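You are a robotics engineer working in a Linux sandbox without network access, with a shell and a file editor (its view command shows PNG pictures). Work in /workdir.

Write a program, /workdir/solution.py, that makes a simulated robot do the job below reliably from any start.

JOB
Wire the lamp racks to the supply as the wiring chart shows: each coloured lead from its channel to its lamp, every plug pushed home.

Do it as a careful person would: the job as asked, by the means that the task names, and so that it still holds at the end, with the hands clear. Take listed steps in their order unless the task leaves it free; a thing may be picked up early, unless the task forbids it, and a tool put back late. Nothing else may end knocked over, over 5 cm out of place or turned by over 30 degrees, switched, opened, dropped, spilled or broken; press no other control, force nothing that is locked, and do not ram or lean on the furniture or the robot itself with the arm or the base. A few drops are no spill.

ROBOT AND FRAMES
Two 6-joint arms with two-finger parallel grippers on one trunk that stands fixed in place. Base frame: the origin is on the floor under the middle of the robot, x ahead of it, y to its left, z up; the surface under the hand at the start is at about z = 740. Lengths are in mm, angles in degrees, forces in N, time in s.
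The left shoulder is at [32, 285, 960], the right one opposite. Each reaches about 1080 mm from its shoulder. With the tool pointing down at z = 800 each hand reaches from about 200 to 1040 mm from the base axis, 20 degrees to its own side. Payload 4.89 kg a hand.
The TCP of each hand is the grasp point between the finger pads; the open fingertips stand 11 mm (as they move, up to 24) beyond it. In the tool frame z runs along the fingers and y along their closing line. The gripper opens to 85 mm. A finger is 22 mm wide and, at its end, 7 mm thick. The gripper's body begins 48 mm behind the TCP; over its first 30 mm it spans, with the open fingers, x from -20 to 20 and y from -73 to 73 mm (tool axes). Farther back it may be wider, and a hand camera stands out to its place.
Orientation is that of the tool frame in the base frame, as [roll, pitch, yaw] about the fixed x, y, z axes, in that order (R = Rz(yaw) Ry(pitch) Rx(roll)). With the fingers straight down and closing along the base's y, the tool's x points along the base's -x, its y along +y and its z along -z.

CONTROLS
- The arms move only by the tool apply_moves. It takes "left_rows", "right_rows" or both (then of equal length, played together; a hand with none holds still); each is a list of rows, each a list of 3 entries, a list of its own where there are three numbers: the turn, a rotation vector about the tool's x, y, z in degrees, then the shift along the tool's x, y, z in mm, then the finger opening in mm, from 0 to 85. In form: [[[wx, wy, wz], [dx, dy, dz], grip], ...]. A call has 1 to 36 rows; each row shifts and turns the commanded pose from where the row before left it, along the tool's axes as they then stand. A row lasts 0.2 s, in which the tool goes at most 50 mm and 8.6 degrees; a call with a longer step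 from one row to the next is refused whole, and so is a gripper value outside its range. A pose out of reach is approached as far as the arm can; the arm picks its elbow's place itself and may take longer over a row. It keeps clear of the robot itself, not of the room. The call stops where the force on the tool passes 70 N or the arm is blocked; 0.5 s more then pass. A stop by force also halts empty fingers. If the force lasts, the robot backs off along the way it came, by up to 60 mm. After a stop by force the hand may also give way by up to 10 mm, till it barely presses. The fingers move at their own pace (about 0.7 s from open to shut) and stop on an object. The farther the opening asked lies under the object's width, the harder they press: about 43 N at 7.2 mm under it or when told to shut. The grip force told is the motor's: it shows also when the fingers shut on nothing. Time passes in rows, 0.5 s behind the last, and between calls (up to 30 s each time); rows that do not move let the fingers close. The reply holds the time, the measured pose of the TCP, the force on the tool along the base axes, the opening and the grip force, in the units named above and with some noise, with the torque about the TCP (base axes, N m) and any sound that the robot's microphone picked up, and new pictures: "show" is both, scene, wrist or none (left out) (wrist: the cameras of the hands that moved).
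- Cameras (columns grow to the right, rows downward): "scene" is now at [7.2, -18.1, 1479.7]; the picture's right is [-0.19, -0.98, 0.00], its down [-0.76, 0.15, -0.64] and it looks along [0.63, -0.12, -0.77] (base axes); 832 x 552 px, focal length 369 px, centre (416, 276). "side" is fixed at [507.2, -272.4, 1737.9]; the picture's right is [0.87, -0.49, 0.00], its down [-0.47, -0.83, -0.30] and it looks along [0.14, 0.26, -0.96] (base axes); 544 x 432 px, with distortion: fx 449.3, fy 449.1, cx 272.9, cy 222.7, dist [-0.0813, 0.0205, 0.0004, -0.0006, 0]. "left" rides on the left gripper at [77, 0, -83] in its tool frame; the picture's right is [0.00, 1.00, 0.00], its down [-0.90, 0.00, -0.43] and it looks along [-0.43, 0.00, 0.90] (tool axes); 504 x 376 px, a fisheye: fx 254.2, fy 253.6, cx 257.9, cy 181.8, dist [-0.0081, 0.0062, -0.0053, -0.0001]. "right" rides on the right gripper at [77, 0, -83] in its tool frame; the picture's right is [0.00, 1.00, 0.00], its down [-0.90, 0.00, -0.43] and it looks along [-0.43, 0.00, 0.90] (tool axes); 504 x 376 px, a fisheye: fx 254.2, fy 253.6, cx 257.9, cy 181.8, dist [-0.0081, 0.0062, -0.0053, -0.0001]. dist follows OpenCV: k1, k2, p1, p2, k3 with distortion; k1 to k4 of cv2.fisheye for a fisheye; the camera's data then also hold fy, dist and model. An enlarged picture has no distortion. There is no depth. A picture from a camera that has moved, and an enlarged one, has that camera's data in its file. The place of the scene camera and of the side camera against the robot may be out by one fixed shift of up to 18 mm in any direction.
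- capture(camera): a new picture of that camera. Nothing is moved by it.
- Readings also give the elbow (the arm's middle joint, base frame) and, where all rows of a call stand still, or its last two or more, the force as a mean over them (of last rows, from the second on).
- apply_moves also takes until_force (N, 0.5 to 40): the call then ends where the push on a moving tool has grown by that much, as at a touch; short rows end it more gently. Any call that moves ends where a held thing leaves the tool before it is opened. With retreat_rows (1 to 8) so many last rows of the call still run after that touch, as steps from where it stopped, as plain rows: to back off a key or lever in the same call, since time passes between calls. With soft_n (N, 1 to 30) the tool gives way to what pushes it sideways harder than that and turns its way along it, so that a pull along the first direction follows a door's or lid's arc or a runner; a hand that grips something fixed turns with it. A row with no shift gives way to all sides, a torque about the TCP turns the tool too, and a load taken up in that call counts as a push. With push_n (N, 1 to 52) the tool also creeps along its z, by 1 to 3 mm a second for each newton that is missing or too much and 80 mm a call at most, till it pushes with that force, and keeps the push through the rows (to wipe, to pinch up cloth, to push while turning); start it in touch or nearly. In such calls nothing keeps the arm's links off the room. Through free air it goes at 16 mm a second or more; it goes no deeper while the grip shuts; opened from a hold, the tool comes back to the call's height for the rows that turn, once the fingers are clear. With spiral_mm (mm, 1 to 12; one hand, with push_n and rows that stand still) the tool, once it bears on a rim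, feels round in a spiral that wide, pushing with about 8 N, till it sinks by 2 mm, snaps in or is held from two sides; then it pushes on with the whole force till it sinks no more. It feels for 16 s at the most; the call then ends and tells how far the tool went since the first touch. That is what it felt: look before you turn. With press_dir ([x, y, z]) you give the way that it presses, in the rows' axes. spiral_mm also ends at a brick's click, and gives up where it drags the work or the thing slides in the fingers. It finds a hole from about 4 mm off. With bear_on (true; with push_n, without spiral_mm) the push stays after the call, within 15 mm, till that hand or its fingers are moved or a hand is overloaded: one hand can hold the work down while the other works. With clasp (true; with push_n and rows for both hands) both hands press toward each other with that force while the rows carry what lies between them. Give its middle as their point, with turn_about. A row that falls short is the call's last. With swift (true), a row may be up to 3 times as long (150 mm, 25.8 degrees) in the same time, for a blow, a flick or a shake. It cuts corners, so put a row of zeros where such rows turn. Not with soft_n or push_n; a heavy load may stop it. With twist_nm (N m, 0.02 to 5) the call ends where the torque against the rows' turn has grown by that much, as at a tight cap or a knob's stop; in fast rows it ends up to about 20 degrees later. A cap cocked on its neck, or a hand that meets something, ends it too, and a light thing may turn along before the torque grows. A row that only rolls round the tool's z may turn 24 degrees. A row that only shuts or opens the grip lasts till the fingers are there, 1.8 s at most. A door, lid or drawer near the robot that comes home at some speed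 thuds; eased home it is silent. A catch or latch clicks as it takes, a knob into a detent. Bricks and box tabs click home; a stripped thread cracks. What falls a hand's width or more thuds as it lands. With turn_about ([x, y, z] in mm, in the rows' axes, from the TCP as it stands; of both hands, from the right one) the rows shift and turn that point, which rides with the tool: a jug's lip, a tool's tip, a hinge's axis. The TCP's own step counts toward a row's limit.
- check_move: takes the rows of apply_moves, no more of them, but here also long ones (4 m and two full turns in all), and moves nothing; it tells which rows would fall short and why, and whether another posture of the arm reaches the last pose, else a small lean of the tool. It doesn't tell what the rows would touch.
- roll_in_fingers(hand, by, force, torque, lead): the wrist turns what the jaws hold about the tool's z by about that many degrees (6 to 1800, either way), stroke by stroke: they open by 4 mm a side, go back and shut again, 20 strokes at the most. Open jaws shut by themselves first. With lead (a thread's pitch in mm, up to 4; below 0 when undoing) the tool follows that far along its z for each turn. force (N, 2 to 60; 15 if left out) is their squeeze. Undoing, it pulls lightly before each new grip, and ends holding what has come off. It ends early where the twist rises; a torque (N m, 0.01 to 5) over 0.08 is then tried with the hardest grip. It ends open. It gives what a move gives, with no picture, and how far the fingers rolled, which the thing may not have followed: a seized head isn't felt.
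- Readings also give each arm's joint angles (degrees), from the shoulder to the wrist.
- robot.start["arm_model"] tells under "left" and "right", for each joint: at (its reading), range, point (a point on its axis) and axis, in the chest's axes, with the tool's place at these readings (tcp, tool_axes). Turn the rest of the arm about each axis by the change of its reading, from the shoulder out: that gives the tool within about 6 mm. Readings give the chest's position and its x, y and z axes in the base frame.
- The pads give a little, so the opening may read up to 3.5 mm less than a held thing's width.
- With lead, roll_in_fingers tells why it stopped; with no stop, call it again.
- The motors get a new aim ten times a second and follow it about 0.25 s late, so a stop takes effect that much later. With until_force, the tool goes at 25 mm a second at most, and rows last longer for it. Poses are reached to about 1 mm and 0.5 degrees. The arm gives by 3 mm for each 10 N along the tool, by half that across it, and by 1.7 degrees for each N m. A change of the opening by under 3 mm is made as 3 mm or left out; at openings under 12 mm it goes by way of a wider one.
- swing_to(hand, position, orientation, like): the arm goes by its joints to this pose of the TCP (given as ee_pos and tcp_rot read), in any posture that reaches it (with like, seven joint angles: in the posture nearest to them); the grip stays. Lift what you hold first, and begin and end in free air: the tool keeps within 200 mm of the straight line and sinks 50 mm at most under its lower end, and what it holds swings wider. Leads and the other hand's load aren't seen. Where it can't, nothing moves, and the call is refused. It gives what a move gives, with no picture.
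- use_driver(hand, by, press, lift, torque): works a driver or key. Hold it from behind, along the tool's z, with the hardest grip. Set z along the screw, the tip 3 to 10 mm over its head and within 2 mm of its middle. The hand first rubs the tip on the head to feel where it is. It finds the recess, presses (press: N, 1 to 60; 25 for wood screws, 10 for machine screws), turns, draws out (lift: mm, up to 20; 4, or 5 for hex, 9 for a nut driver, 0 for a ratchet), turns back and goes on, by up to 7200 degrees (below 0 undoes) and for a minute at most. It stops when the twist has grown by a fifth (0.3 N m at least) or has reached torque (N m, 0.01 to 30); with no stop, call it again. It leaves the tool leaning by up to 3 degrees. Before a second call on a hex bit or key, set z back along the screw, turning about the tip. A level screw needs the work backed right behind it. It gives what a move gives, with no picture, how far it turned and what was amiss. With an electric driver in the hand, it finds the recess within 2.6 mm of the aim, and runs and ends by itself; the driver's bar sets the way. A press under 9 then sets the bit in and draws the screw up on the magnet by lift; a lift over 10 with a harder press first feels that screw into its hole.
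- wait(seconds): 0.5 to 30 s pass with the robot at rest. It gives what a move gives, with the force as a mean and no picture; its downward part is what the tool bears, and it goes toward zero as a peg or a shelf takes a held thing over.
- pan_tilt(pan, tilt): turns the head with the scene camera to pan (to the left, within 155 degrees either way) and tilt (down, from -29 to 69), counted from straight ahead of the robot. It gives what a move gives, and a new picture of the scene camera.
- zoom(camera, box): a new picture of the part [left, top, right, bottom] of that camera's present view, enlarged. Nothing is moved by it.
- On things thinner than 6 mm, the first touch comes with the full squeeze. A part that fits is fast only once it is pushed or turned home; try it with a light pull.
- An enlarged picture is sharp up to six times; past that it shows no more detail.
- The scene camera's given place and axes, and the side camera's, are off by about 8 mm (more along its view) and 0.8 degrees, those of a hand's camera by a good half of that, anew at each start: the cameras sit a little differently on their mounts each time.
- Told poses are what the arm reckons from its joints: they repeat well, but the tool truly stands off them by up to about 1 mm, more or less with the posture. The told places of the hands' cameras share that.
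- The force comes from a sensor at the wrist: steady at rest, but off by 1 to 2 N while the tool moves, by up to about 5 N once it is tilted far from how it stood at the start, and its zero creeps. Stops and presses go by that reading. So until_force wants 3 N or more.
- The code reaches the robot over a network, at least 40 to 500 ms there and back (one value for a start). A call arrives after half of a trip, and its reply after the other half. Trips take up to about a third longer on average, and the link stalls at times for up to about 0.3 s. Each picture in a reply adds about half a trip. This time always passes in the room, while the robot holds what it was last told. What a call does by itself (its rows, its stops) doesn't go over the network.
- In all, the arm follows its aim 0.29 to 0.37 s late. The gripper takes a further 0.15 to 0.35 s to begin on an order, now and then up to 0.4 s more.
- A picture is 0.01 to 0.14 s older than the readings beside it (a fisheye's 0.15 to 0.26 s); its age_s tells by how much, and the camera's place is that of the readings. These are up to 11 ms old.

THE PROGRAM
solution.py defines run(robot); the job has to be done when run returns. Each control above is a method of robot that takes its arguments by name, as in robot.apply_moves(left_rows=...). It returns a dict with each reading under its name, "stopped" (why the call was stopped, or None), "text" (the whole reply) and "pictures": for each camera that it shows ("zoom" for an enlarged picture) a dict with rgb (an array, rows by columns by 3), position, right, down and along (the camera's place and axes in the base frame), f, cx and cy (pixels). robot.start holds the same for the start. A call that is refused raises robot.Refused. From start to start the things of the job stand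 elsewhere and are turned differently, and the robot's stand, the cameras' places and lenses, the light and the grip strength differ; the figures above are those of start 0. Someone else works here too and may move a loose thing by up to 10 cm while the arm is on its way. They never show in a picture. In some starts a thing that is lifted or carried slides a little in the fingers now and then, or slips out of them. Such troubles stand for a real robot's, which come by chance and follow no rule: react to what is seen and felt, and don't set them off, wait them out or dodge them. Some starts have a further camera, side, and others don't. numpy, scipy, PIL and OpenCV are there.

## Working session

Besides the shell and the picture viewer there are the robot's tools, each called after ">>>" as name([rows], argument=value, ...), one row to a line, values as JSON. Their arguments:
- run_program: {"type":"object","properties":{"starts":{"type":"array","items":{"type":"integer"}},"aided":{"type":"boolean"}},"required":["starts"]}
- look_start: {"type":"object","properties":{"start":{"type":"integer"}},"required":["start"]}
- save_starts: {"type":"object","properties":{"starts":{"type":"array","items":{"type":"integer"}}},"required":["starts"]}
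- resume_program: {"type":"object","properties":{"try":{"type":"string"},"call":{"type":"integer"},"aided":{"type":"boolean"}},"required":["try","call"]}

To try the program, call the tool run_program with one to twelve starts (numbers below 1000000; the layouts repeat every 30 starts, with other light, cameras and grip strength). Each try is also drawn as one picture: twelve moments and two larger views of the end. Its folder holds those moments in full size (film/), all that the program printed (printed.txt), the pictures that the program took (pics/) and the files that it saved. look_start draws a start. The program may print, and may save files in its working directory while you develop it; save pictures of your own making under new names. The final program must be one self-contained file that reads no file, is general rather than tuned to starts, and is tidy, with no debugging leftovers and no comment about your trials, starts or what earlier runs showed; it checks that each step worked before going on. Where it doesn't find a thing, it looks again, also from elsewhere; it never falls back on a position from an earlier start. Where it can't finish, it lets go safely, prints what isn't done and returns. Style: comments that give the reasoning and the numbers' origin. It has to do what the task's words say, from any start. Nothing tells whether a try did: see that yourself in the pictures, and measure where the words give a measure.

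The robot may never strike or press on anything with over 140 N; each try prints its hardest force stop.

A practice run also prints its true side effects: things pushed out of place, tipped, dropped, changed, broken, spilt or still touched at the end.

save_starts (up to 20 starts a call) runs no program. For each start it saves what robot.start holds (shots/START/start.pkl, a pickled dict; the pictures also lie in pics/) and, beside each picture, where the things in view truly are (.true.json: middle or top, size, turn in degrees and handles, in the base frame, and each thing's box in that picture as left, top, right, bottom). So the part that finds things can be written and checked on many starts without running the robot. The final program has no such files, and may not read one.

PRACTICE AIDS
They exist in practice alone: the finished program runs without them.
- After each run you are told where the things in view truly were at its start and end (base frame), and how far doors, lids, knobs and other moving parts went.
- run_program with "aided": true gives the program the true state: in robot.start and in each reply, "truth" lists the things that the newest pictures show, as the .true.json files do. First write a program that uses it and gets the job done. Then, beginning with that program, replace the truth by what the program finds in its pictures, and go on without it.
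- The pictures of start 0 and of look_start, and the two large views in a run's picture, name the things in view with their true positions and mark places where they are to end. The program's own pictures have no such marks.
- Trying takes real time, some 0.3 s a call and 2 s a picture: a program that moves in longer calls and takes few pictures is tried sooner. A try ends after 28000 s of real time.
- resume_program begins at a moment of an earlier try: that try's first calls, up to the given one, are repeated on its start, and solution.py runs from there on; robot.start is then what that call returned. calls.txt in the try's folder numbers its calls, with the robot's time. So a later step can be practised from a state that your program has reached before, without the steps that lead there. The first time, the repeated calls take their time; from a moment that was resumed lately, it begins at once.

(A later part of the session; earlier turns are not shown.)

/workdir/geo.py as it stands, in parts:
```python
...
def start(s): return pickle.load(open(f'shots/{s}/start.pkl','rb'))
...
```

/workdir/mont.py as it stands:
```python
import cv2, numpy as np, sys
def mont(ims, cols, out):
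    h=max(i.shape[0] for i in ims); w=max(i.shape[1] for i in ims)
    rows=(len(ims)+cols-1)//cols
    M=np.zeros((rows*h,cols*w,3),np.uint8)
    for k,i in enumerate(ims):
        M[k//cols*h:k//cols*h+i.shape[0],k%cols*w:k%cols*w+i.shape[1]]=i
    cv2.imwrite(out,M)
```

View /workdir/v/a.png

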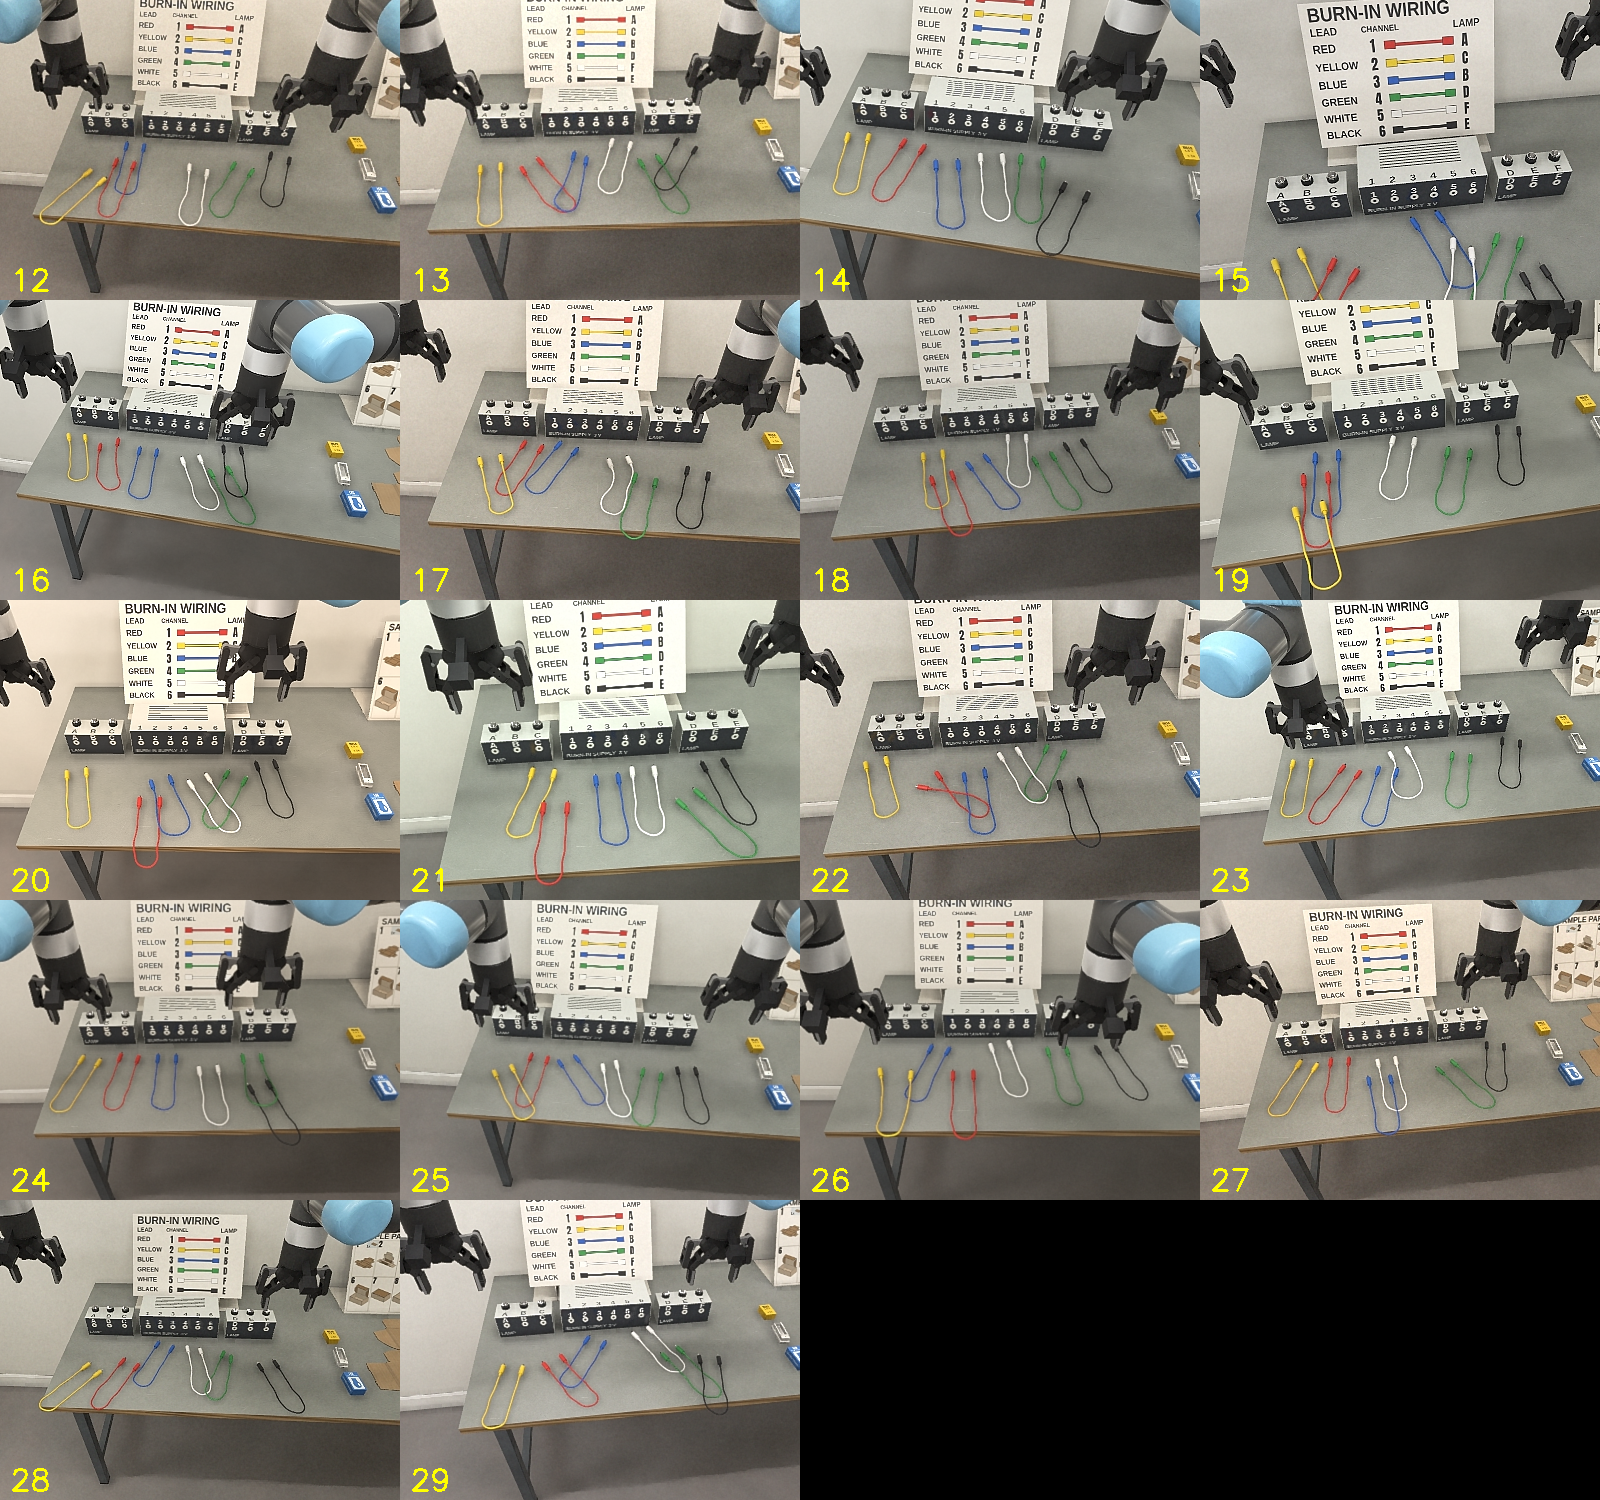

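```bash
cd /workdir; cat > base.py <<'E'
import numpy as np, cv2, pickle, json
from scipy.spatial.transform import Rotation as Rot
def project(p,P):
    P=np.asarray(P,float); d=P-np.asarray(p['position'])
    x=d@np.asarray(p['right']); y=d@np.asarray(p['down']); z=d@np.asarray(p['along'])
    f=p['f']; fy=p.get('fy',f); m=p.get('model')
    if m=='fisheye':
        r=np.hypot(x,y); th=np.arctan2(r,z); k=p['dist']
        td=th*(1+k[0]*th**2+k[1]*th**4+k[2]*th**6+k[3]*th**8); s=td/np.maximum(r,1e-9)
        return np.stack([p['cx']+f*x*s,p['cy']+fy*y*s],-1)
    a=x/z;b=y/z
    return np.stack([p['cx']+f*a,p['cy']+fy*b],-1)
def toolR(yaw,lean):
    # lean>0: fingers point forward
    return Rot.from_euler('z',yaw,degrees=True).as_matrix()@Rot.from_euler('y',-lean,degrees=True).as_matrix()@np.diag([-1.,1,-1])
class Bot:
    def __init__(s,robot):
        s.r=robot; s.last=robot.start; s.grip={h:robot.start[h+'_opening'] for h in('left','right')}
        s.grip={h:min(85,g) for h,g in s.grip.items()}
    def pose(s,h):
        return np.array(s.last[h+'_ee_pos']),Rot.from_euler('xyz',s.last[h+'_tcp_rot'],degrees=True).as_matrix()
    def rows(s,h,p1,R1,grip=None,step=35,astep=7,hold=0):
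        p0,R0=s.pose(h); p1=np.asarray(p1,float)
        if R1 is None: R1=R0
        w=Rot.from_matrix(R0.T@R1).as_rotvec(degrees=True)
        n=int(max(1,np.ceil(np.linalg.norm(p1-p0)/step),np.ceil(np.linalg.norm(w)/astep)))
        if grip is not None: s.grip[h]=grip
        out=[];R=R0
        for i in range(n):
            out.append([(w/n).tolist(),(R.T@(p1-p0)/n).tolist(),s.grip[h]])
            R=R@Rot.from_rotvec(w/n,degrees=True).as_matrix()
        return out+[[[0,0,0],[0,0,0],s.grip[h]]]*hold
    def go(s,h,p1,R1=None,grip=None,step=35,hold=0,**kw):
        rows=s.rows(h,p1,R1,grip,step,hold=hold)
        for i in range(0,len(rows),36):
            s.last=s.r.apply_moves(**{h+'_rows':rows[i:i+36]},**kw)
            if s.last['stopped']: break
        return s.last
    def show(s,h,tag=''):
        L=s.last
        print(tag,L['time'],L[h+'_ee_pos'],L[h+'_tcp_rot'],'F',L[h+'_force'],'T',L[h+'_wrist_torque'],'op',L[h+'_opening'],L[h+'_gripper_force'],L['stopped'])
    def zoomat(s,cam,P,half,pic=None):
        pic=pic or s.r.capture(camera=cam)['pictures'][cam]
        u,v=project(pic,P)
        return s.r.zoom(camera=cam,box=[int(u-half),int(v-half*.75),int(u+half),int(v+half*.75)])['pictures']['zoom']
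E
cat base.py > solution.py; cat >> solution.py <<'E'
def run(robot):
    b=Bot(robot)
    r=robot.zoom(camera='scene',box=[240,140,520,300]); print(r['text']); print({k:v for k,v in r['pictures']['zoom'].items() if k!='rgb'}, r['pictures']['zoom']['rgb'].shape)
    r=robot.zoom(camera='scene',box=[270,45,450,185])
    r=robot.zoom(camera='scene',box=[240,190,380,280])
    b.go('left',[645,201,830],toolR(0,0),show='wrist'); print(b.last['text'])
    z=b.zoomat('left',[645,201,746],50); print({k:v for k,v in z.items() if k!='rgb'}, z['rgb'].shape)
    b.go('left',[720,120,830],toolR(0,30),show='both'); b.show('left')
    b.zoomat('left',[810,120,790],60)
    b.go('left',[680,0,850],toolR(0,45),show='both'); b.show('left')
    b.go('left',[680,0,850],toolR(0,45),grip=15,hold=5,show='both'); b.show('left')
    b.zoomat('left',[810,0,790],80)
E
```

```text
(no output)
```

>>> run_program(starts=[0], aided=true)

```text
start 0: the program ran to its end; ended at 14 s after 13 calls; force stops 0; side effects: none; picture: runs/003_start0/film.png
truly, at the start (base frame, mm): red lead middle [582.0, 110.0, 745.0]; red plug middle [700.0, 126.0, 746.0], turned -92.0 degrees; red plug middle [687.0, 71.0, 747.0], turned -100.0 degrees; yellow lead middle [532.0, 176.0, 743.0]; yellow plug middle [620.0, 251.0, 746.0], turned -64.0 degrees; yellow plug middle [645.0, 201.0, 746.0], turned -64.0 degrees; blue lead middle [624.0, 40.0, 743.0]; blue plug middle [733.0, 7.0, 746.0], turned -125.0 degrees; blue plug middle [707.0, -44.0, 746.0], turned -121.0 degrees; green lead middle [612.0, -257.0, 743.0]; green plug middle [717.0, -210.0, 746.0], turned -80.0 degrees; green plug middle [727.0, -266.0, 746.0], turned -80.0 degrees; white lead middle [533.0, -129.0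, 743.0]; white plug middle [632.0, -71.0, 746.0], turned -74.0 degrees; white plug middle [648.0, -124.0, 746.0], turned -74.0 degrees; black lead middle [553.0, -338.0, 743.0]
truly, at the end (base frame, mm): red lead middle [582.0, 110.0, 745.0]; red plug middle [700.0, 126.0, 746.0], turned -92.0 degrees; red plug middle [687.0, 71.0, 747.0], turned -100.0 degrees; yellow lead middle [532.0, 176.0, 743.0]; yellow plug middle [620.0, 251.0, 746.0], turned -64.0 degrees; yellow plug middle [645.0, 201.0, 746.0], turned -64.0 degrees; blue lead middle [624.0, 40.0, 743.0]; blue plug middle [733.0, 7.0, 746.0], turned -125.0 degrees; blue plug middle [707.0, -44.0, 746.0], turned -121.0 degrees; green lead middle [612.0, -257.0, 743.0]; green plug middle [717.0, -210.0, 746.0], turned -80.0 degrees; green plug middle [727.0, -266.0, 746.0], turned -80.0 degrees; white lead middle [533.0, -129.0, 743.0]; white plug middle [632.0, -71.0, 746.0], turned -74.0 degrees; white plug middle [648.0, -124.0, 746.0], turned -74.0 degrees; black lead middle [553.0, -338.0, 743.0]
2.97 times; it has an f, cx and cy of its own
{'position': array([   7.2,  -18.1, 1479.7]), 'right': array([-0.1909, -0.9816,  0.    ]), 'down': array([-0.7555,  0.1469, -0.6385]), 'along': array([ 0.6267, -0.1219, -0.7696]), 'f': 1095.3, 'cx': 523.0, 'cy': 442.4, 'age_s': 0.101} (552, 832, 3)
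time: 4.0
left_ee_pos: [644.9, 200.8, 829.9]
left_tcp_rot: [180.0, 0.0, -180.0]
left_force: [-0.5, 0.5, -0.1]
left_wrist_torque: [-0.07, -0.08, 0.02]
left_opening: 85.1
left_gripper_force: 0.1
left_joint angles: [8.1, 30.1, 0.0, 100.6, 130.7, 90.0, 8.1]
left_elbow: [270.2, 383.0, 1328.2]
right_ee_pos: [544.9, -263.0, 1119.9]
right_tcp_rot: [-180.0, 0.0, -180.0]
right_force: [-0.1, 0.0, 0.1]
right_wrist_torque: [-0.01, -0.01, 0.0]
right_opening: 85.1
right_gripper_force: 0.0
right_joint angles: [2.7, 0.1, 0.0, 93.3, 93.4, 90.0, 2.7]
right_elbow: [60.0, -413.1, 1385.0]
left joints allow a turn about the tool's z of: [180.0, -160.0]
chest position: [-0.1, 0.1, 960.0]
chest axes: [[1.0, 0.0, 0.0001], [0.0, 1.0, 0.0], [-0.0001, 0.0, 1.0]]
head pan, tilt: [-11.0, 50.3]
{'position': array([567.3, 200.3, 911.4]), 'right': array([ 1.2e-03,  1.0e+00, -3.0e-04]), 'down': array([ 0.9026, -0.001 ,  0.4305]), 'along': array([ 4.305e-01, -8.000e-04, -9.026e-01]), 'f': 1253.5, 'cx': 251.1, 'cy': 263.4, 'age_s': 0.18} (504, 504, 3)
 7.1 [720.3, 119.7, 830.2] [179.8, 29.9, 179.9] F [-2.1, 1.0, 0.1] T [-0.1, -0.22, -0.09] op 85.1 0.1 None
 10.3 [679.9, 0.8, 849.7] [-179.5, 45.3, -179.7] F [-2.2, 1.7, -0.1] T [-0.15, -0.18, -0.2] op 85.1 0.1 None
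 12.8 [680.2, -0.1, 849.6] [179.7, 44.9, 179.7] F [-2.2, 2.5, 0.6] T [-0.26, -0.1, -0.26] op 14.4 0.1 None
```

```bash
cd /workdir; ls runs/003_start0 runs/003_start0/*/ ; cat runs/003_start0/calls.txt; python3 -c "
from mont import *; import glob
f=sorted(glob.glob('runs/003_start0/pics/*zoom.png')); print(f)
mont([cv2.imread(x) for x in f],2,'v/a.png')
f=sorted(glob.glob('runs/003_start0/pics/*left.png')); print(f)
mont([cv2.imread(x) for x in f],3,'v/b.png')"
```

```text
runs/003_start0:
calls.txt
film
film.png
pics
printed.txt
solution.py

runs/003_start0/film/:
00_0s.png
01_0s.png
02_7s.png
03_7s.png
04_7s.png
05_10s.png
06_10s.png
07_13s.png
08_13s.png
09_13s.png
10_14s.png
11_14s.png

runs/003_start0/pics/:
000_left.json
000_left.png
000_right.json
000_right.png
000_scene.json
000_scene.png
000_side.json
000_side.png
001_zoom.json
001_zoom.png
002_zoom.json
002_zoom.png
003_zoom.json
003_zoom.png
004_left.json
004_left.png
005_left.json
005_left.png
006_zoom.json
006_zoom.png
007_left.json
007_left.png
007_scene.json
007_scene.png
008_left.json
008_left.png
009_zoom.json
009_zoom.png
010_left.json
010_left.png
010_scene.json
010_scene.png
011_left.json
011_left.png
011_scene.json
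011_scene.png
012_left.json
012_left.png
013_zoom.json
013_zoom.png
1 0.2 s zoom
2 0.7 s zoom
3 1.1 s zoom
4 4.0 s apply_moves
5 4.5 s capture
6 5.0 s zoom
7 7.1 s apply_moves
8 7.7 s capture
9 8.2 s zoom
10 10.3 s apply_moves
11 12.8 s apply_moves
12 13.4 s capture
13 13.9 s zoom
['runs/003_start0/pics/001_zoom.png', 'runs/003_start0/pics/002_zoom.png', 'runs/003_start0/pics/003_zoom.png', 'runs/003_start0/pics/006_zoom.png', 'runs/003_start0/pics/009_zoom.png', 'runs/003_start0/pics/013_zoom.png']
['runs/003_start0/pics/000_left.png', 'runs/003_start0/pics/004_left.png', 'runs/003_start0/pics/005_left.png', 'runs/003_start0/pics/007_left.png', 'runs/003_start0/pics/008_left.png', 'runs/003_start0/pics/010_left.png', 'runs/003_start0/pics/011_left.png', 'runs/003_start0/pics/012_left.png']
```

View /workdir/v/a.png

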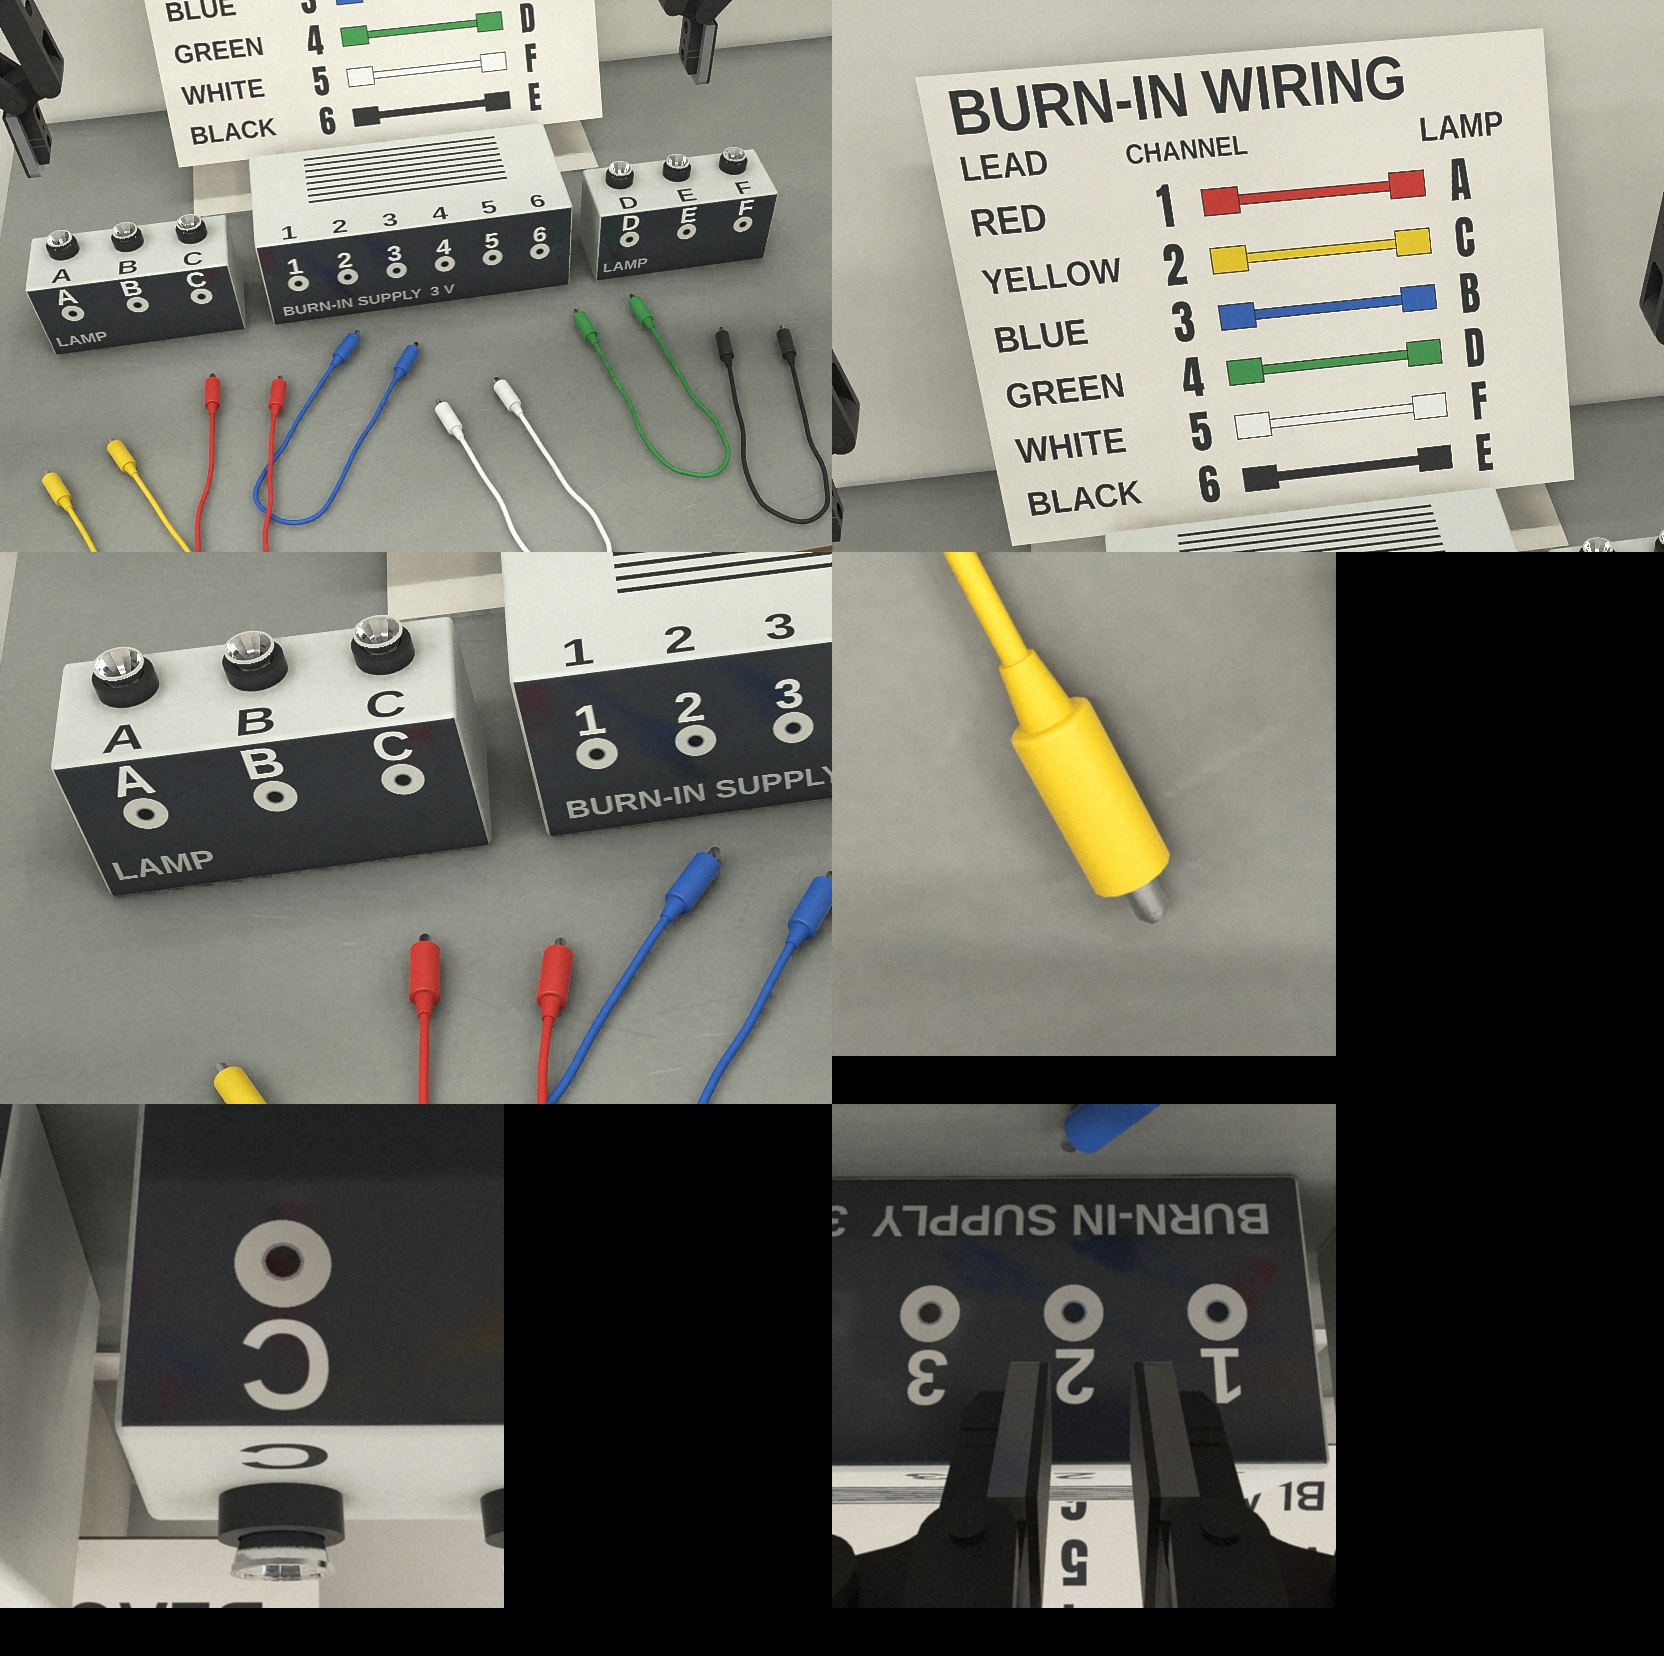

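View /workdir/v/b.png

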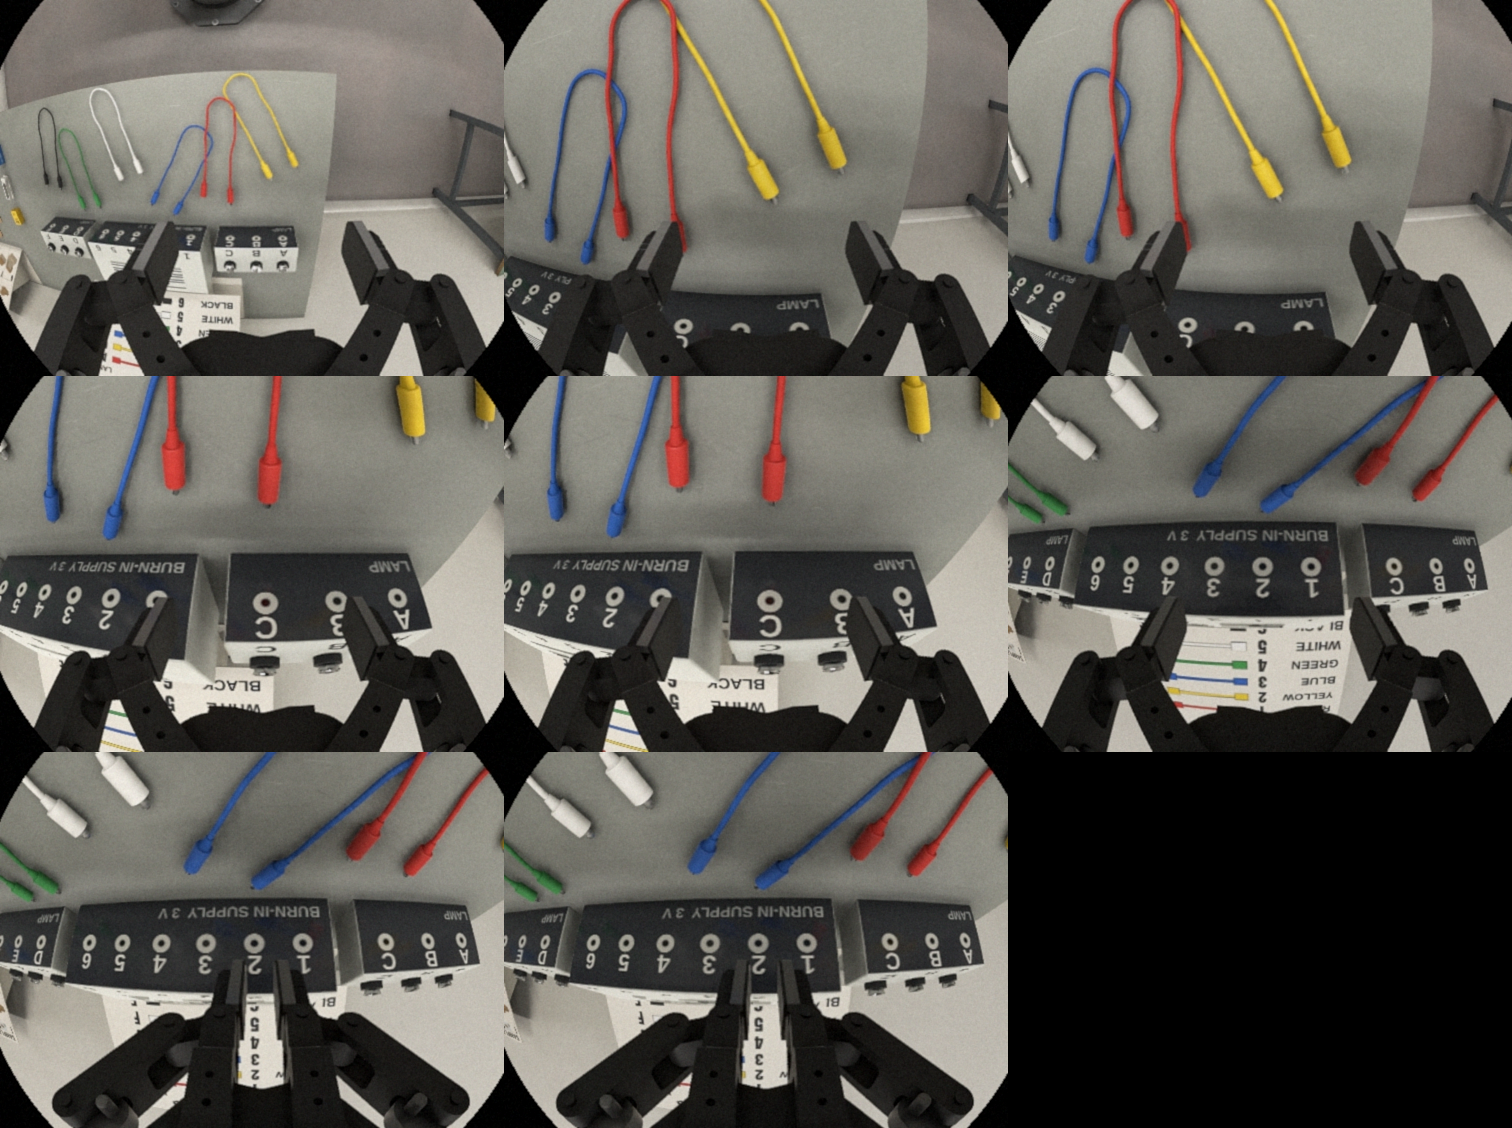

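```bash
cd /workdir; cat base.py > solution.py; cat >> solution.py <<'E'
def run(robot):
    b=Bot(robot); D=[]
    def shot(h,box):
        r=robot.zoom(camera=h,box=box); D.append((h,{k:v for k,v in r.items() if k not in('pictures','truth')},dict(b.last,pictures=None,truth=None),r['pictures']['zoom'],box)); return r
    for h,y,yo in (('left',80,1),('right',-180,-1)):
        for p,yaw,lean in (([700,y,850],0,35),([740,y+70,810],0,20),([740,y-60,810],0,20),([720,y+40,830],-35,20),([720,y-40,830],35,20),([750,y,840],0,5)):
            b.go(h,p,toolR(yaw,lean),grip=85,hold=2); b.show(h)
            r=shot(h,[128,70,388,330]); 
        print(r['text'])
        b.go(h,[645,201,850] if h=='left' else [650,-124,850],toolR(0,0),hold=2)
        shot(h,[178,100,338,260])
        b.go(h,[690,201,790] if h=='left' else [700,-124,790],toolR(0,0),grip=13,hold=6)
        shot(h,[198,150,318,270]); shot(h,[0,0,504,376])
        b.go(h,[690,201,790] if h=='left' else [700,-124,790],toolR(0,0),grip=0,hold=6); b.show(h)
        shot(h,[198,150,318,270])
        b.go(h,[500,400*yo,1000],toolR(0,0),grip=85)
    pickle.dump(D,open('D.pkl','wb'))
E
```

```text
(no output)
```

>>> run_program(starts=[0], aided=true)

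```text
start 0: the program ran to its end; ended at 61 s after 40 calls; force stops 0; side effects: none; picture: runs/004_start0/film.png
truly, at the start (base frame, mm): red lead middle [582.0, 110.0, 745.0]; red plug middle [700.0, 126.0, 746.0], turned -92.0 degrees; red plug middle [687.0, 71.0, 747.0], turned -100.0 degrees; yellow lead middle [532.0, 176.0, 743.0]; yellow plug middle [620.0, 251.0, 746.0], turned -64.0 degrees; yellow plug middle [645.0, 201.0, 746.0], turned -64.0 degrees; blue lead middle [624.0, 40.0, 743.0]; blue plug middle [733.0, 7.0, 746.0], turned -125.0 degrees; blue plug middle [707.0, -44.0, 746.0], turned -121.0 degrees; green lead middle [612.0, -257.0, 743.0]; green plug middle [717.0, -210.0, 746.0], turned -80.0 degrees; green plug middle [727.0, -266.0, 746.0], turned -80.0 degrees; white lead middle [533.0, -129.0, 743.0]; white plug middle [632.0, -71.0, 746.0], turned -74.0 degrees; white plug middle [648.0, -124.0, 746.0], turned -74.0 degrees; black lead middle [553.0, -338.0, 743.0]
truly, at the end (base frame, mm): red lead middle [582.0, 110.0, 745.0]; red plug middle [700.0, 126.0, 746.0], turned -92.0 degrees; red plug middle [687.0, 71.0, 747.0], turned -100.0 degrees; yellow lead middle [532.0, 176.0, 743.0]; yellow plug middle [620.0, 251.0, 746.0], turned -64.0 degrees; yellow plug middle [645.0, 201.0, 746.0], turned -64.0 degrees; blue lead middle [624.0, 40.0, 743.0]; blue plug middle [733.0, 7.0, 746.0], turned -125.0 degrees; blue plug middle [707.0, -44.0, 746.0], turned -121.0 degrees; green lead middle [612.0, -257.0, 743.0]; green plug middle [717.0, -210.0, 746.0], turned -80.0 degrees; green plug middle [727.0, -266.0, 746.0], turned -80.0 degrees; white lead middle [533.0, -129.0, 743.0]; white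 plug middle [632.0, -71.0, 746.0], turned -74.0 degrees; white plug middle [648.0, -124.0, 746.0], turned -74.0 degrees; black lead middle [553.0, -338.0, 743.0]
 3.2 [699.2, 79.8, 850.0] [-179.9, 35.0, -180.0] F [-2.6, 0.6, 0.7] T [-0.06, -0.23, -0.07] op 85.1 0.1 None
 5.6 [740.6, 150.4, 810.5] [179.8, 20.1, 179.9] F [-0.7, 0.3, -0.3] T [-0.05, -0.1, -0.05] op 85.1 0.1 None
 8.2 [739.8, 19.7, 810.4] [-179.7, 19.8, -179.9] F [-0.7, 1.0, 0.2] T [-0.14, -0.04, -0.06] op 85.1 0.0 None
 11.0 [720.5, 119.1, 830.4] [180.0, 20.0, 145.1] F [-1.3, 0.4, 0.7] T [-0.03, -0.15, 0.0] op 85.1 0.1 None
 14.8 [719.1, 40.7, 829.1] [179.9, 19.9, -145.1] F [-0.1, 0.9, 0.2] T [-0.09, 0.04, -0.03] op 85.1 0.1 None
 17.8 [750.4, 79.6, 840.1] [179.8, 5.2, 179.8] F [-0.3, 0.4, -0.1] T [-0.03, -0.04, -0.02] op 85.1 0.0 None
1.52 times; it has an f, cx and cy of its own
 27.1 [689.8, 200.6, 789.9] [-180.0, 0.2, -179.9] F [0.4, -0.2, 0.1] T [0.04, 0.06, 0.01] op 0.0 32.5 None
 33.8 [700.1, -180.1, 850.0] [179.9, 35.0, 180.0] F [0.5, -1.1, 0.4] T [0.15, 0.04, 0.11] op 85.1 0.1 None
 36.2 [740.0, -109.9, 809.8] [-179.9, 20.1, 180.0] F [0.1, -0.6, 0.2] T [0.09, -0.02, 0.04] op 85.1 0.1 None
 38.8 [740.2, -240.0, 809.8] [-179.9, 20.1, 180.0] F [0.3, 0.2, 0.0] T [0.0, 0.0, -0.01] op 85.1 0.0 None
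 41.6 [719.8, -139.8, 831.0] [179.9, 19.9, 145.0] F [0.7, -0.6, 0.1] T [0.1, 0.04, 0.02] op 85.1 0.0 None
 45.4 [720.0, -220.1, 829.8] [-179.8, 19.9, -145.3] F [-0.2, 0.0, -0.4] T [0.03, -0.04, 0.0] op 85.1 0.1 None
 48.3 [750.0, -179.8, 839.5] [179.7, 4.8, -179.8] F [0.2, -0.5, -0.2] T [0.08, 0.02, 0.0] op 85.1 0.1 None
1.52 times; it has an f, cx and cy of its own
 57.4 [700.2, -124.2, 790.1] [179.8, 0.1, -180.0] F [-0.1, 0.1, 0.0] T [-0.01, 0.0, 0.0] op 0.0 34.0 None
```

```bash
cd /workdir; ls runs/004_start0; python3 -c "
from mont import *; import pickle
D=pickle.load(open('runs/004_start0/D.pkl','rb'))
for h,r,l,p,box in D: print(h,box,p['rgb'].shape,p['f'],p['cx'],p['cy'],p['position'],p['along'],list(r.keys()))
mont([d[3]['rgb'][...,::-1] for d in D[:10]+D[16:18]],4,'v/a.png')"
```

```text
D.pkl
calls.txt
film
film.png
pics
printed.txt
solution.py
left [128, 70, 388, 330] (504, 504, 3) 387.0 251.6 209.5 [587.8  79.3 872.8] [ 0.8702 -0.0014 -0.4928] ['stopped', 'text', '1.52 times; it has an f, cx and cy of its own']
left [128, 70, 388, 330] (504, 504, 3) 387.0 251.6 209.5 [639.  149.4 860.9] [ 0.7141  0.0022 -0.7001] ['stopped', 'text', '1.52 times; it has an f, cx and cy of its own']
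left [128, 70, 388, 330] (504, 504, 3) 387.0 251.6 209.5 [638.7  19.1 861.3] [ 0.7112 -0.0031 -0.703 ] ['stopped', 'text', '1.52 times; it has an f, cx and cy of its own']
left [128, 70, 388, 330] (504, 504, 3) 387.0 251.6 209.5 [637.3 175.9 881.2] [ 0.5847 -0.4073 -0.7016] ['stopped', 'text', '1.52 times; it has an f, cx and cy of its own']
left [128, 70, 388, 330] (504, 504, 3) 387.0 251.6 209.5 [636.  -17.3 880.2] [ 0.5835  0.4085 -0.702 ] ['stopped', 'text', '1.52 times; it has an f, cx and cy of its own']
left [128, 70, 388, 330] (504, 504, 3) 387.0 251.6 209.5 [665.4  79.1 914.8] [ 0.5104  0.001  -0.86  ] ['stopped', 'text', '1.52 times; it has an f, cx and cy of its own']
left [178, 100, 338, 260] (504, 504, 3) 744.1 251.6 257.9 [567.1 200.5 931.5] [ 4.334e-01  8.000e-04 -9.012e-01] ['stopped', 'text', '2.93 times; it has an f, cx and cy of its own']
left [198, 150, 318, 270] (504, 504, 3) 1002.7 251.6 130.3 [612.8 199.5 872.1] [ 0.425   0.0031 -0.9052] ['stopped', 'text', '3.94 times; it has an f, cx and cy of its own']
left [0, 0, 504, 376] (504, 504, 3) 117.5 251.8 251.8 [612.8 199.5 872.1] [ 0.425   0.0031 -0.9052] ['stopped', 'text', '0.46 times; it has an f, cx and cy of its own']
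left [198, 150, 318, 270] (504, 504, 3) 1002.7 251.6 130.3 [612.3 199.7 871.4] [ 0.433   0.0015 -0.9014] ['stopped', 'text', '3.94 times; it has an f, cx and cy of its own']
right [128, 70, 388, 330] (504, 504, 3) 387.0 251.6 209.5 [ 590.4 -180.   873. ] [ 0.8701  0.0019 -0.4929] ['stopped', 'text', '1.52 times; it has an f, cx and cy of its own']
right [128, 70, 388, 330] (504, 504, 3) 387.0 251.6 209.5 [ 640.2 -109.7  860.5] [ 0.7142 -0.001  -0.7   ] ['stopped', 'text', '1.52 times; it has an f, cx and cy of its own']
right [128, 70, 388, 330] (504, 504, 3) 387.0 251.6 209.5 [ 639.9 -239.3  860.3] [ 0.7144 -0.0014 -0.6998] ['stopped', 'text', '1.52 times; it has an f, cx and cy of its own']
right [128, 70, 388, 330] (504, 504, 3) 387.0 251.6 209.5 [638.2 -81.9 881.7] [ 0.584  -0.4068 -0.7025] ['stopped', 'text', '1.52 times; it has an f, cx and cy of its own']
right [128, 70, 388, 330] (504, 504, 3) 387.0 251.6 209.5 [ 637.7 -276.8  880.5] [ 0.5871  0.4024 -0.7025] ['stopped', 'text', '1.52 times; it has an f, cx and cy of its own']
right [128, 70, 388, 330] (504, 504, 3) 387.0 251.6 209.5 [ 667.1 -180.   914.9] [ 0.5039  0.006  -0.8637] ['stopped', 'text', '1.52 times; it has an f, cx and cy of its own']
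right [178, 100, 338, 260] (504, 504, 3) 744.1 251.6 257.9 [ 574.3 -124.1  932.3] [ 0.4279 -0.0021 -0.9038] ['stopped', 'text', '2.93 times; it has an f, cx and cy of its own']
right [198, 150, 318, 270] (504, 504, 3) 1002.7 251.6 130.3 [ 624.2 -124.2  872. ] [ 0.4319  0.0029 -0.902 ] ['stopped', 'text', '3.94 times; it has an f, cx and cy of its own']
right [0, 0, 504, 376] (504, 504, 3) 117.5 251.8 251.8 [ 624.2 -124.2  871.9] [ 0.4319  0.0029 -0.902 ] ['stopped', 'text', '0.46 times; it has an f, cx and cy of its own']
right [198, 150, 318, 270] (504, 504, 3) 1002.7 251.6 130.3 [ 624.2 -124.2  871.9] [ 0.4319  0.0029 -0.902 ] ['stopped', 'text', '3.94 times; it has an f, cx and cy of its own']
```

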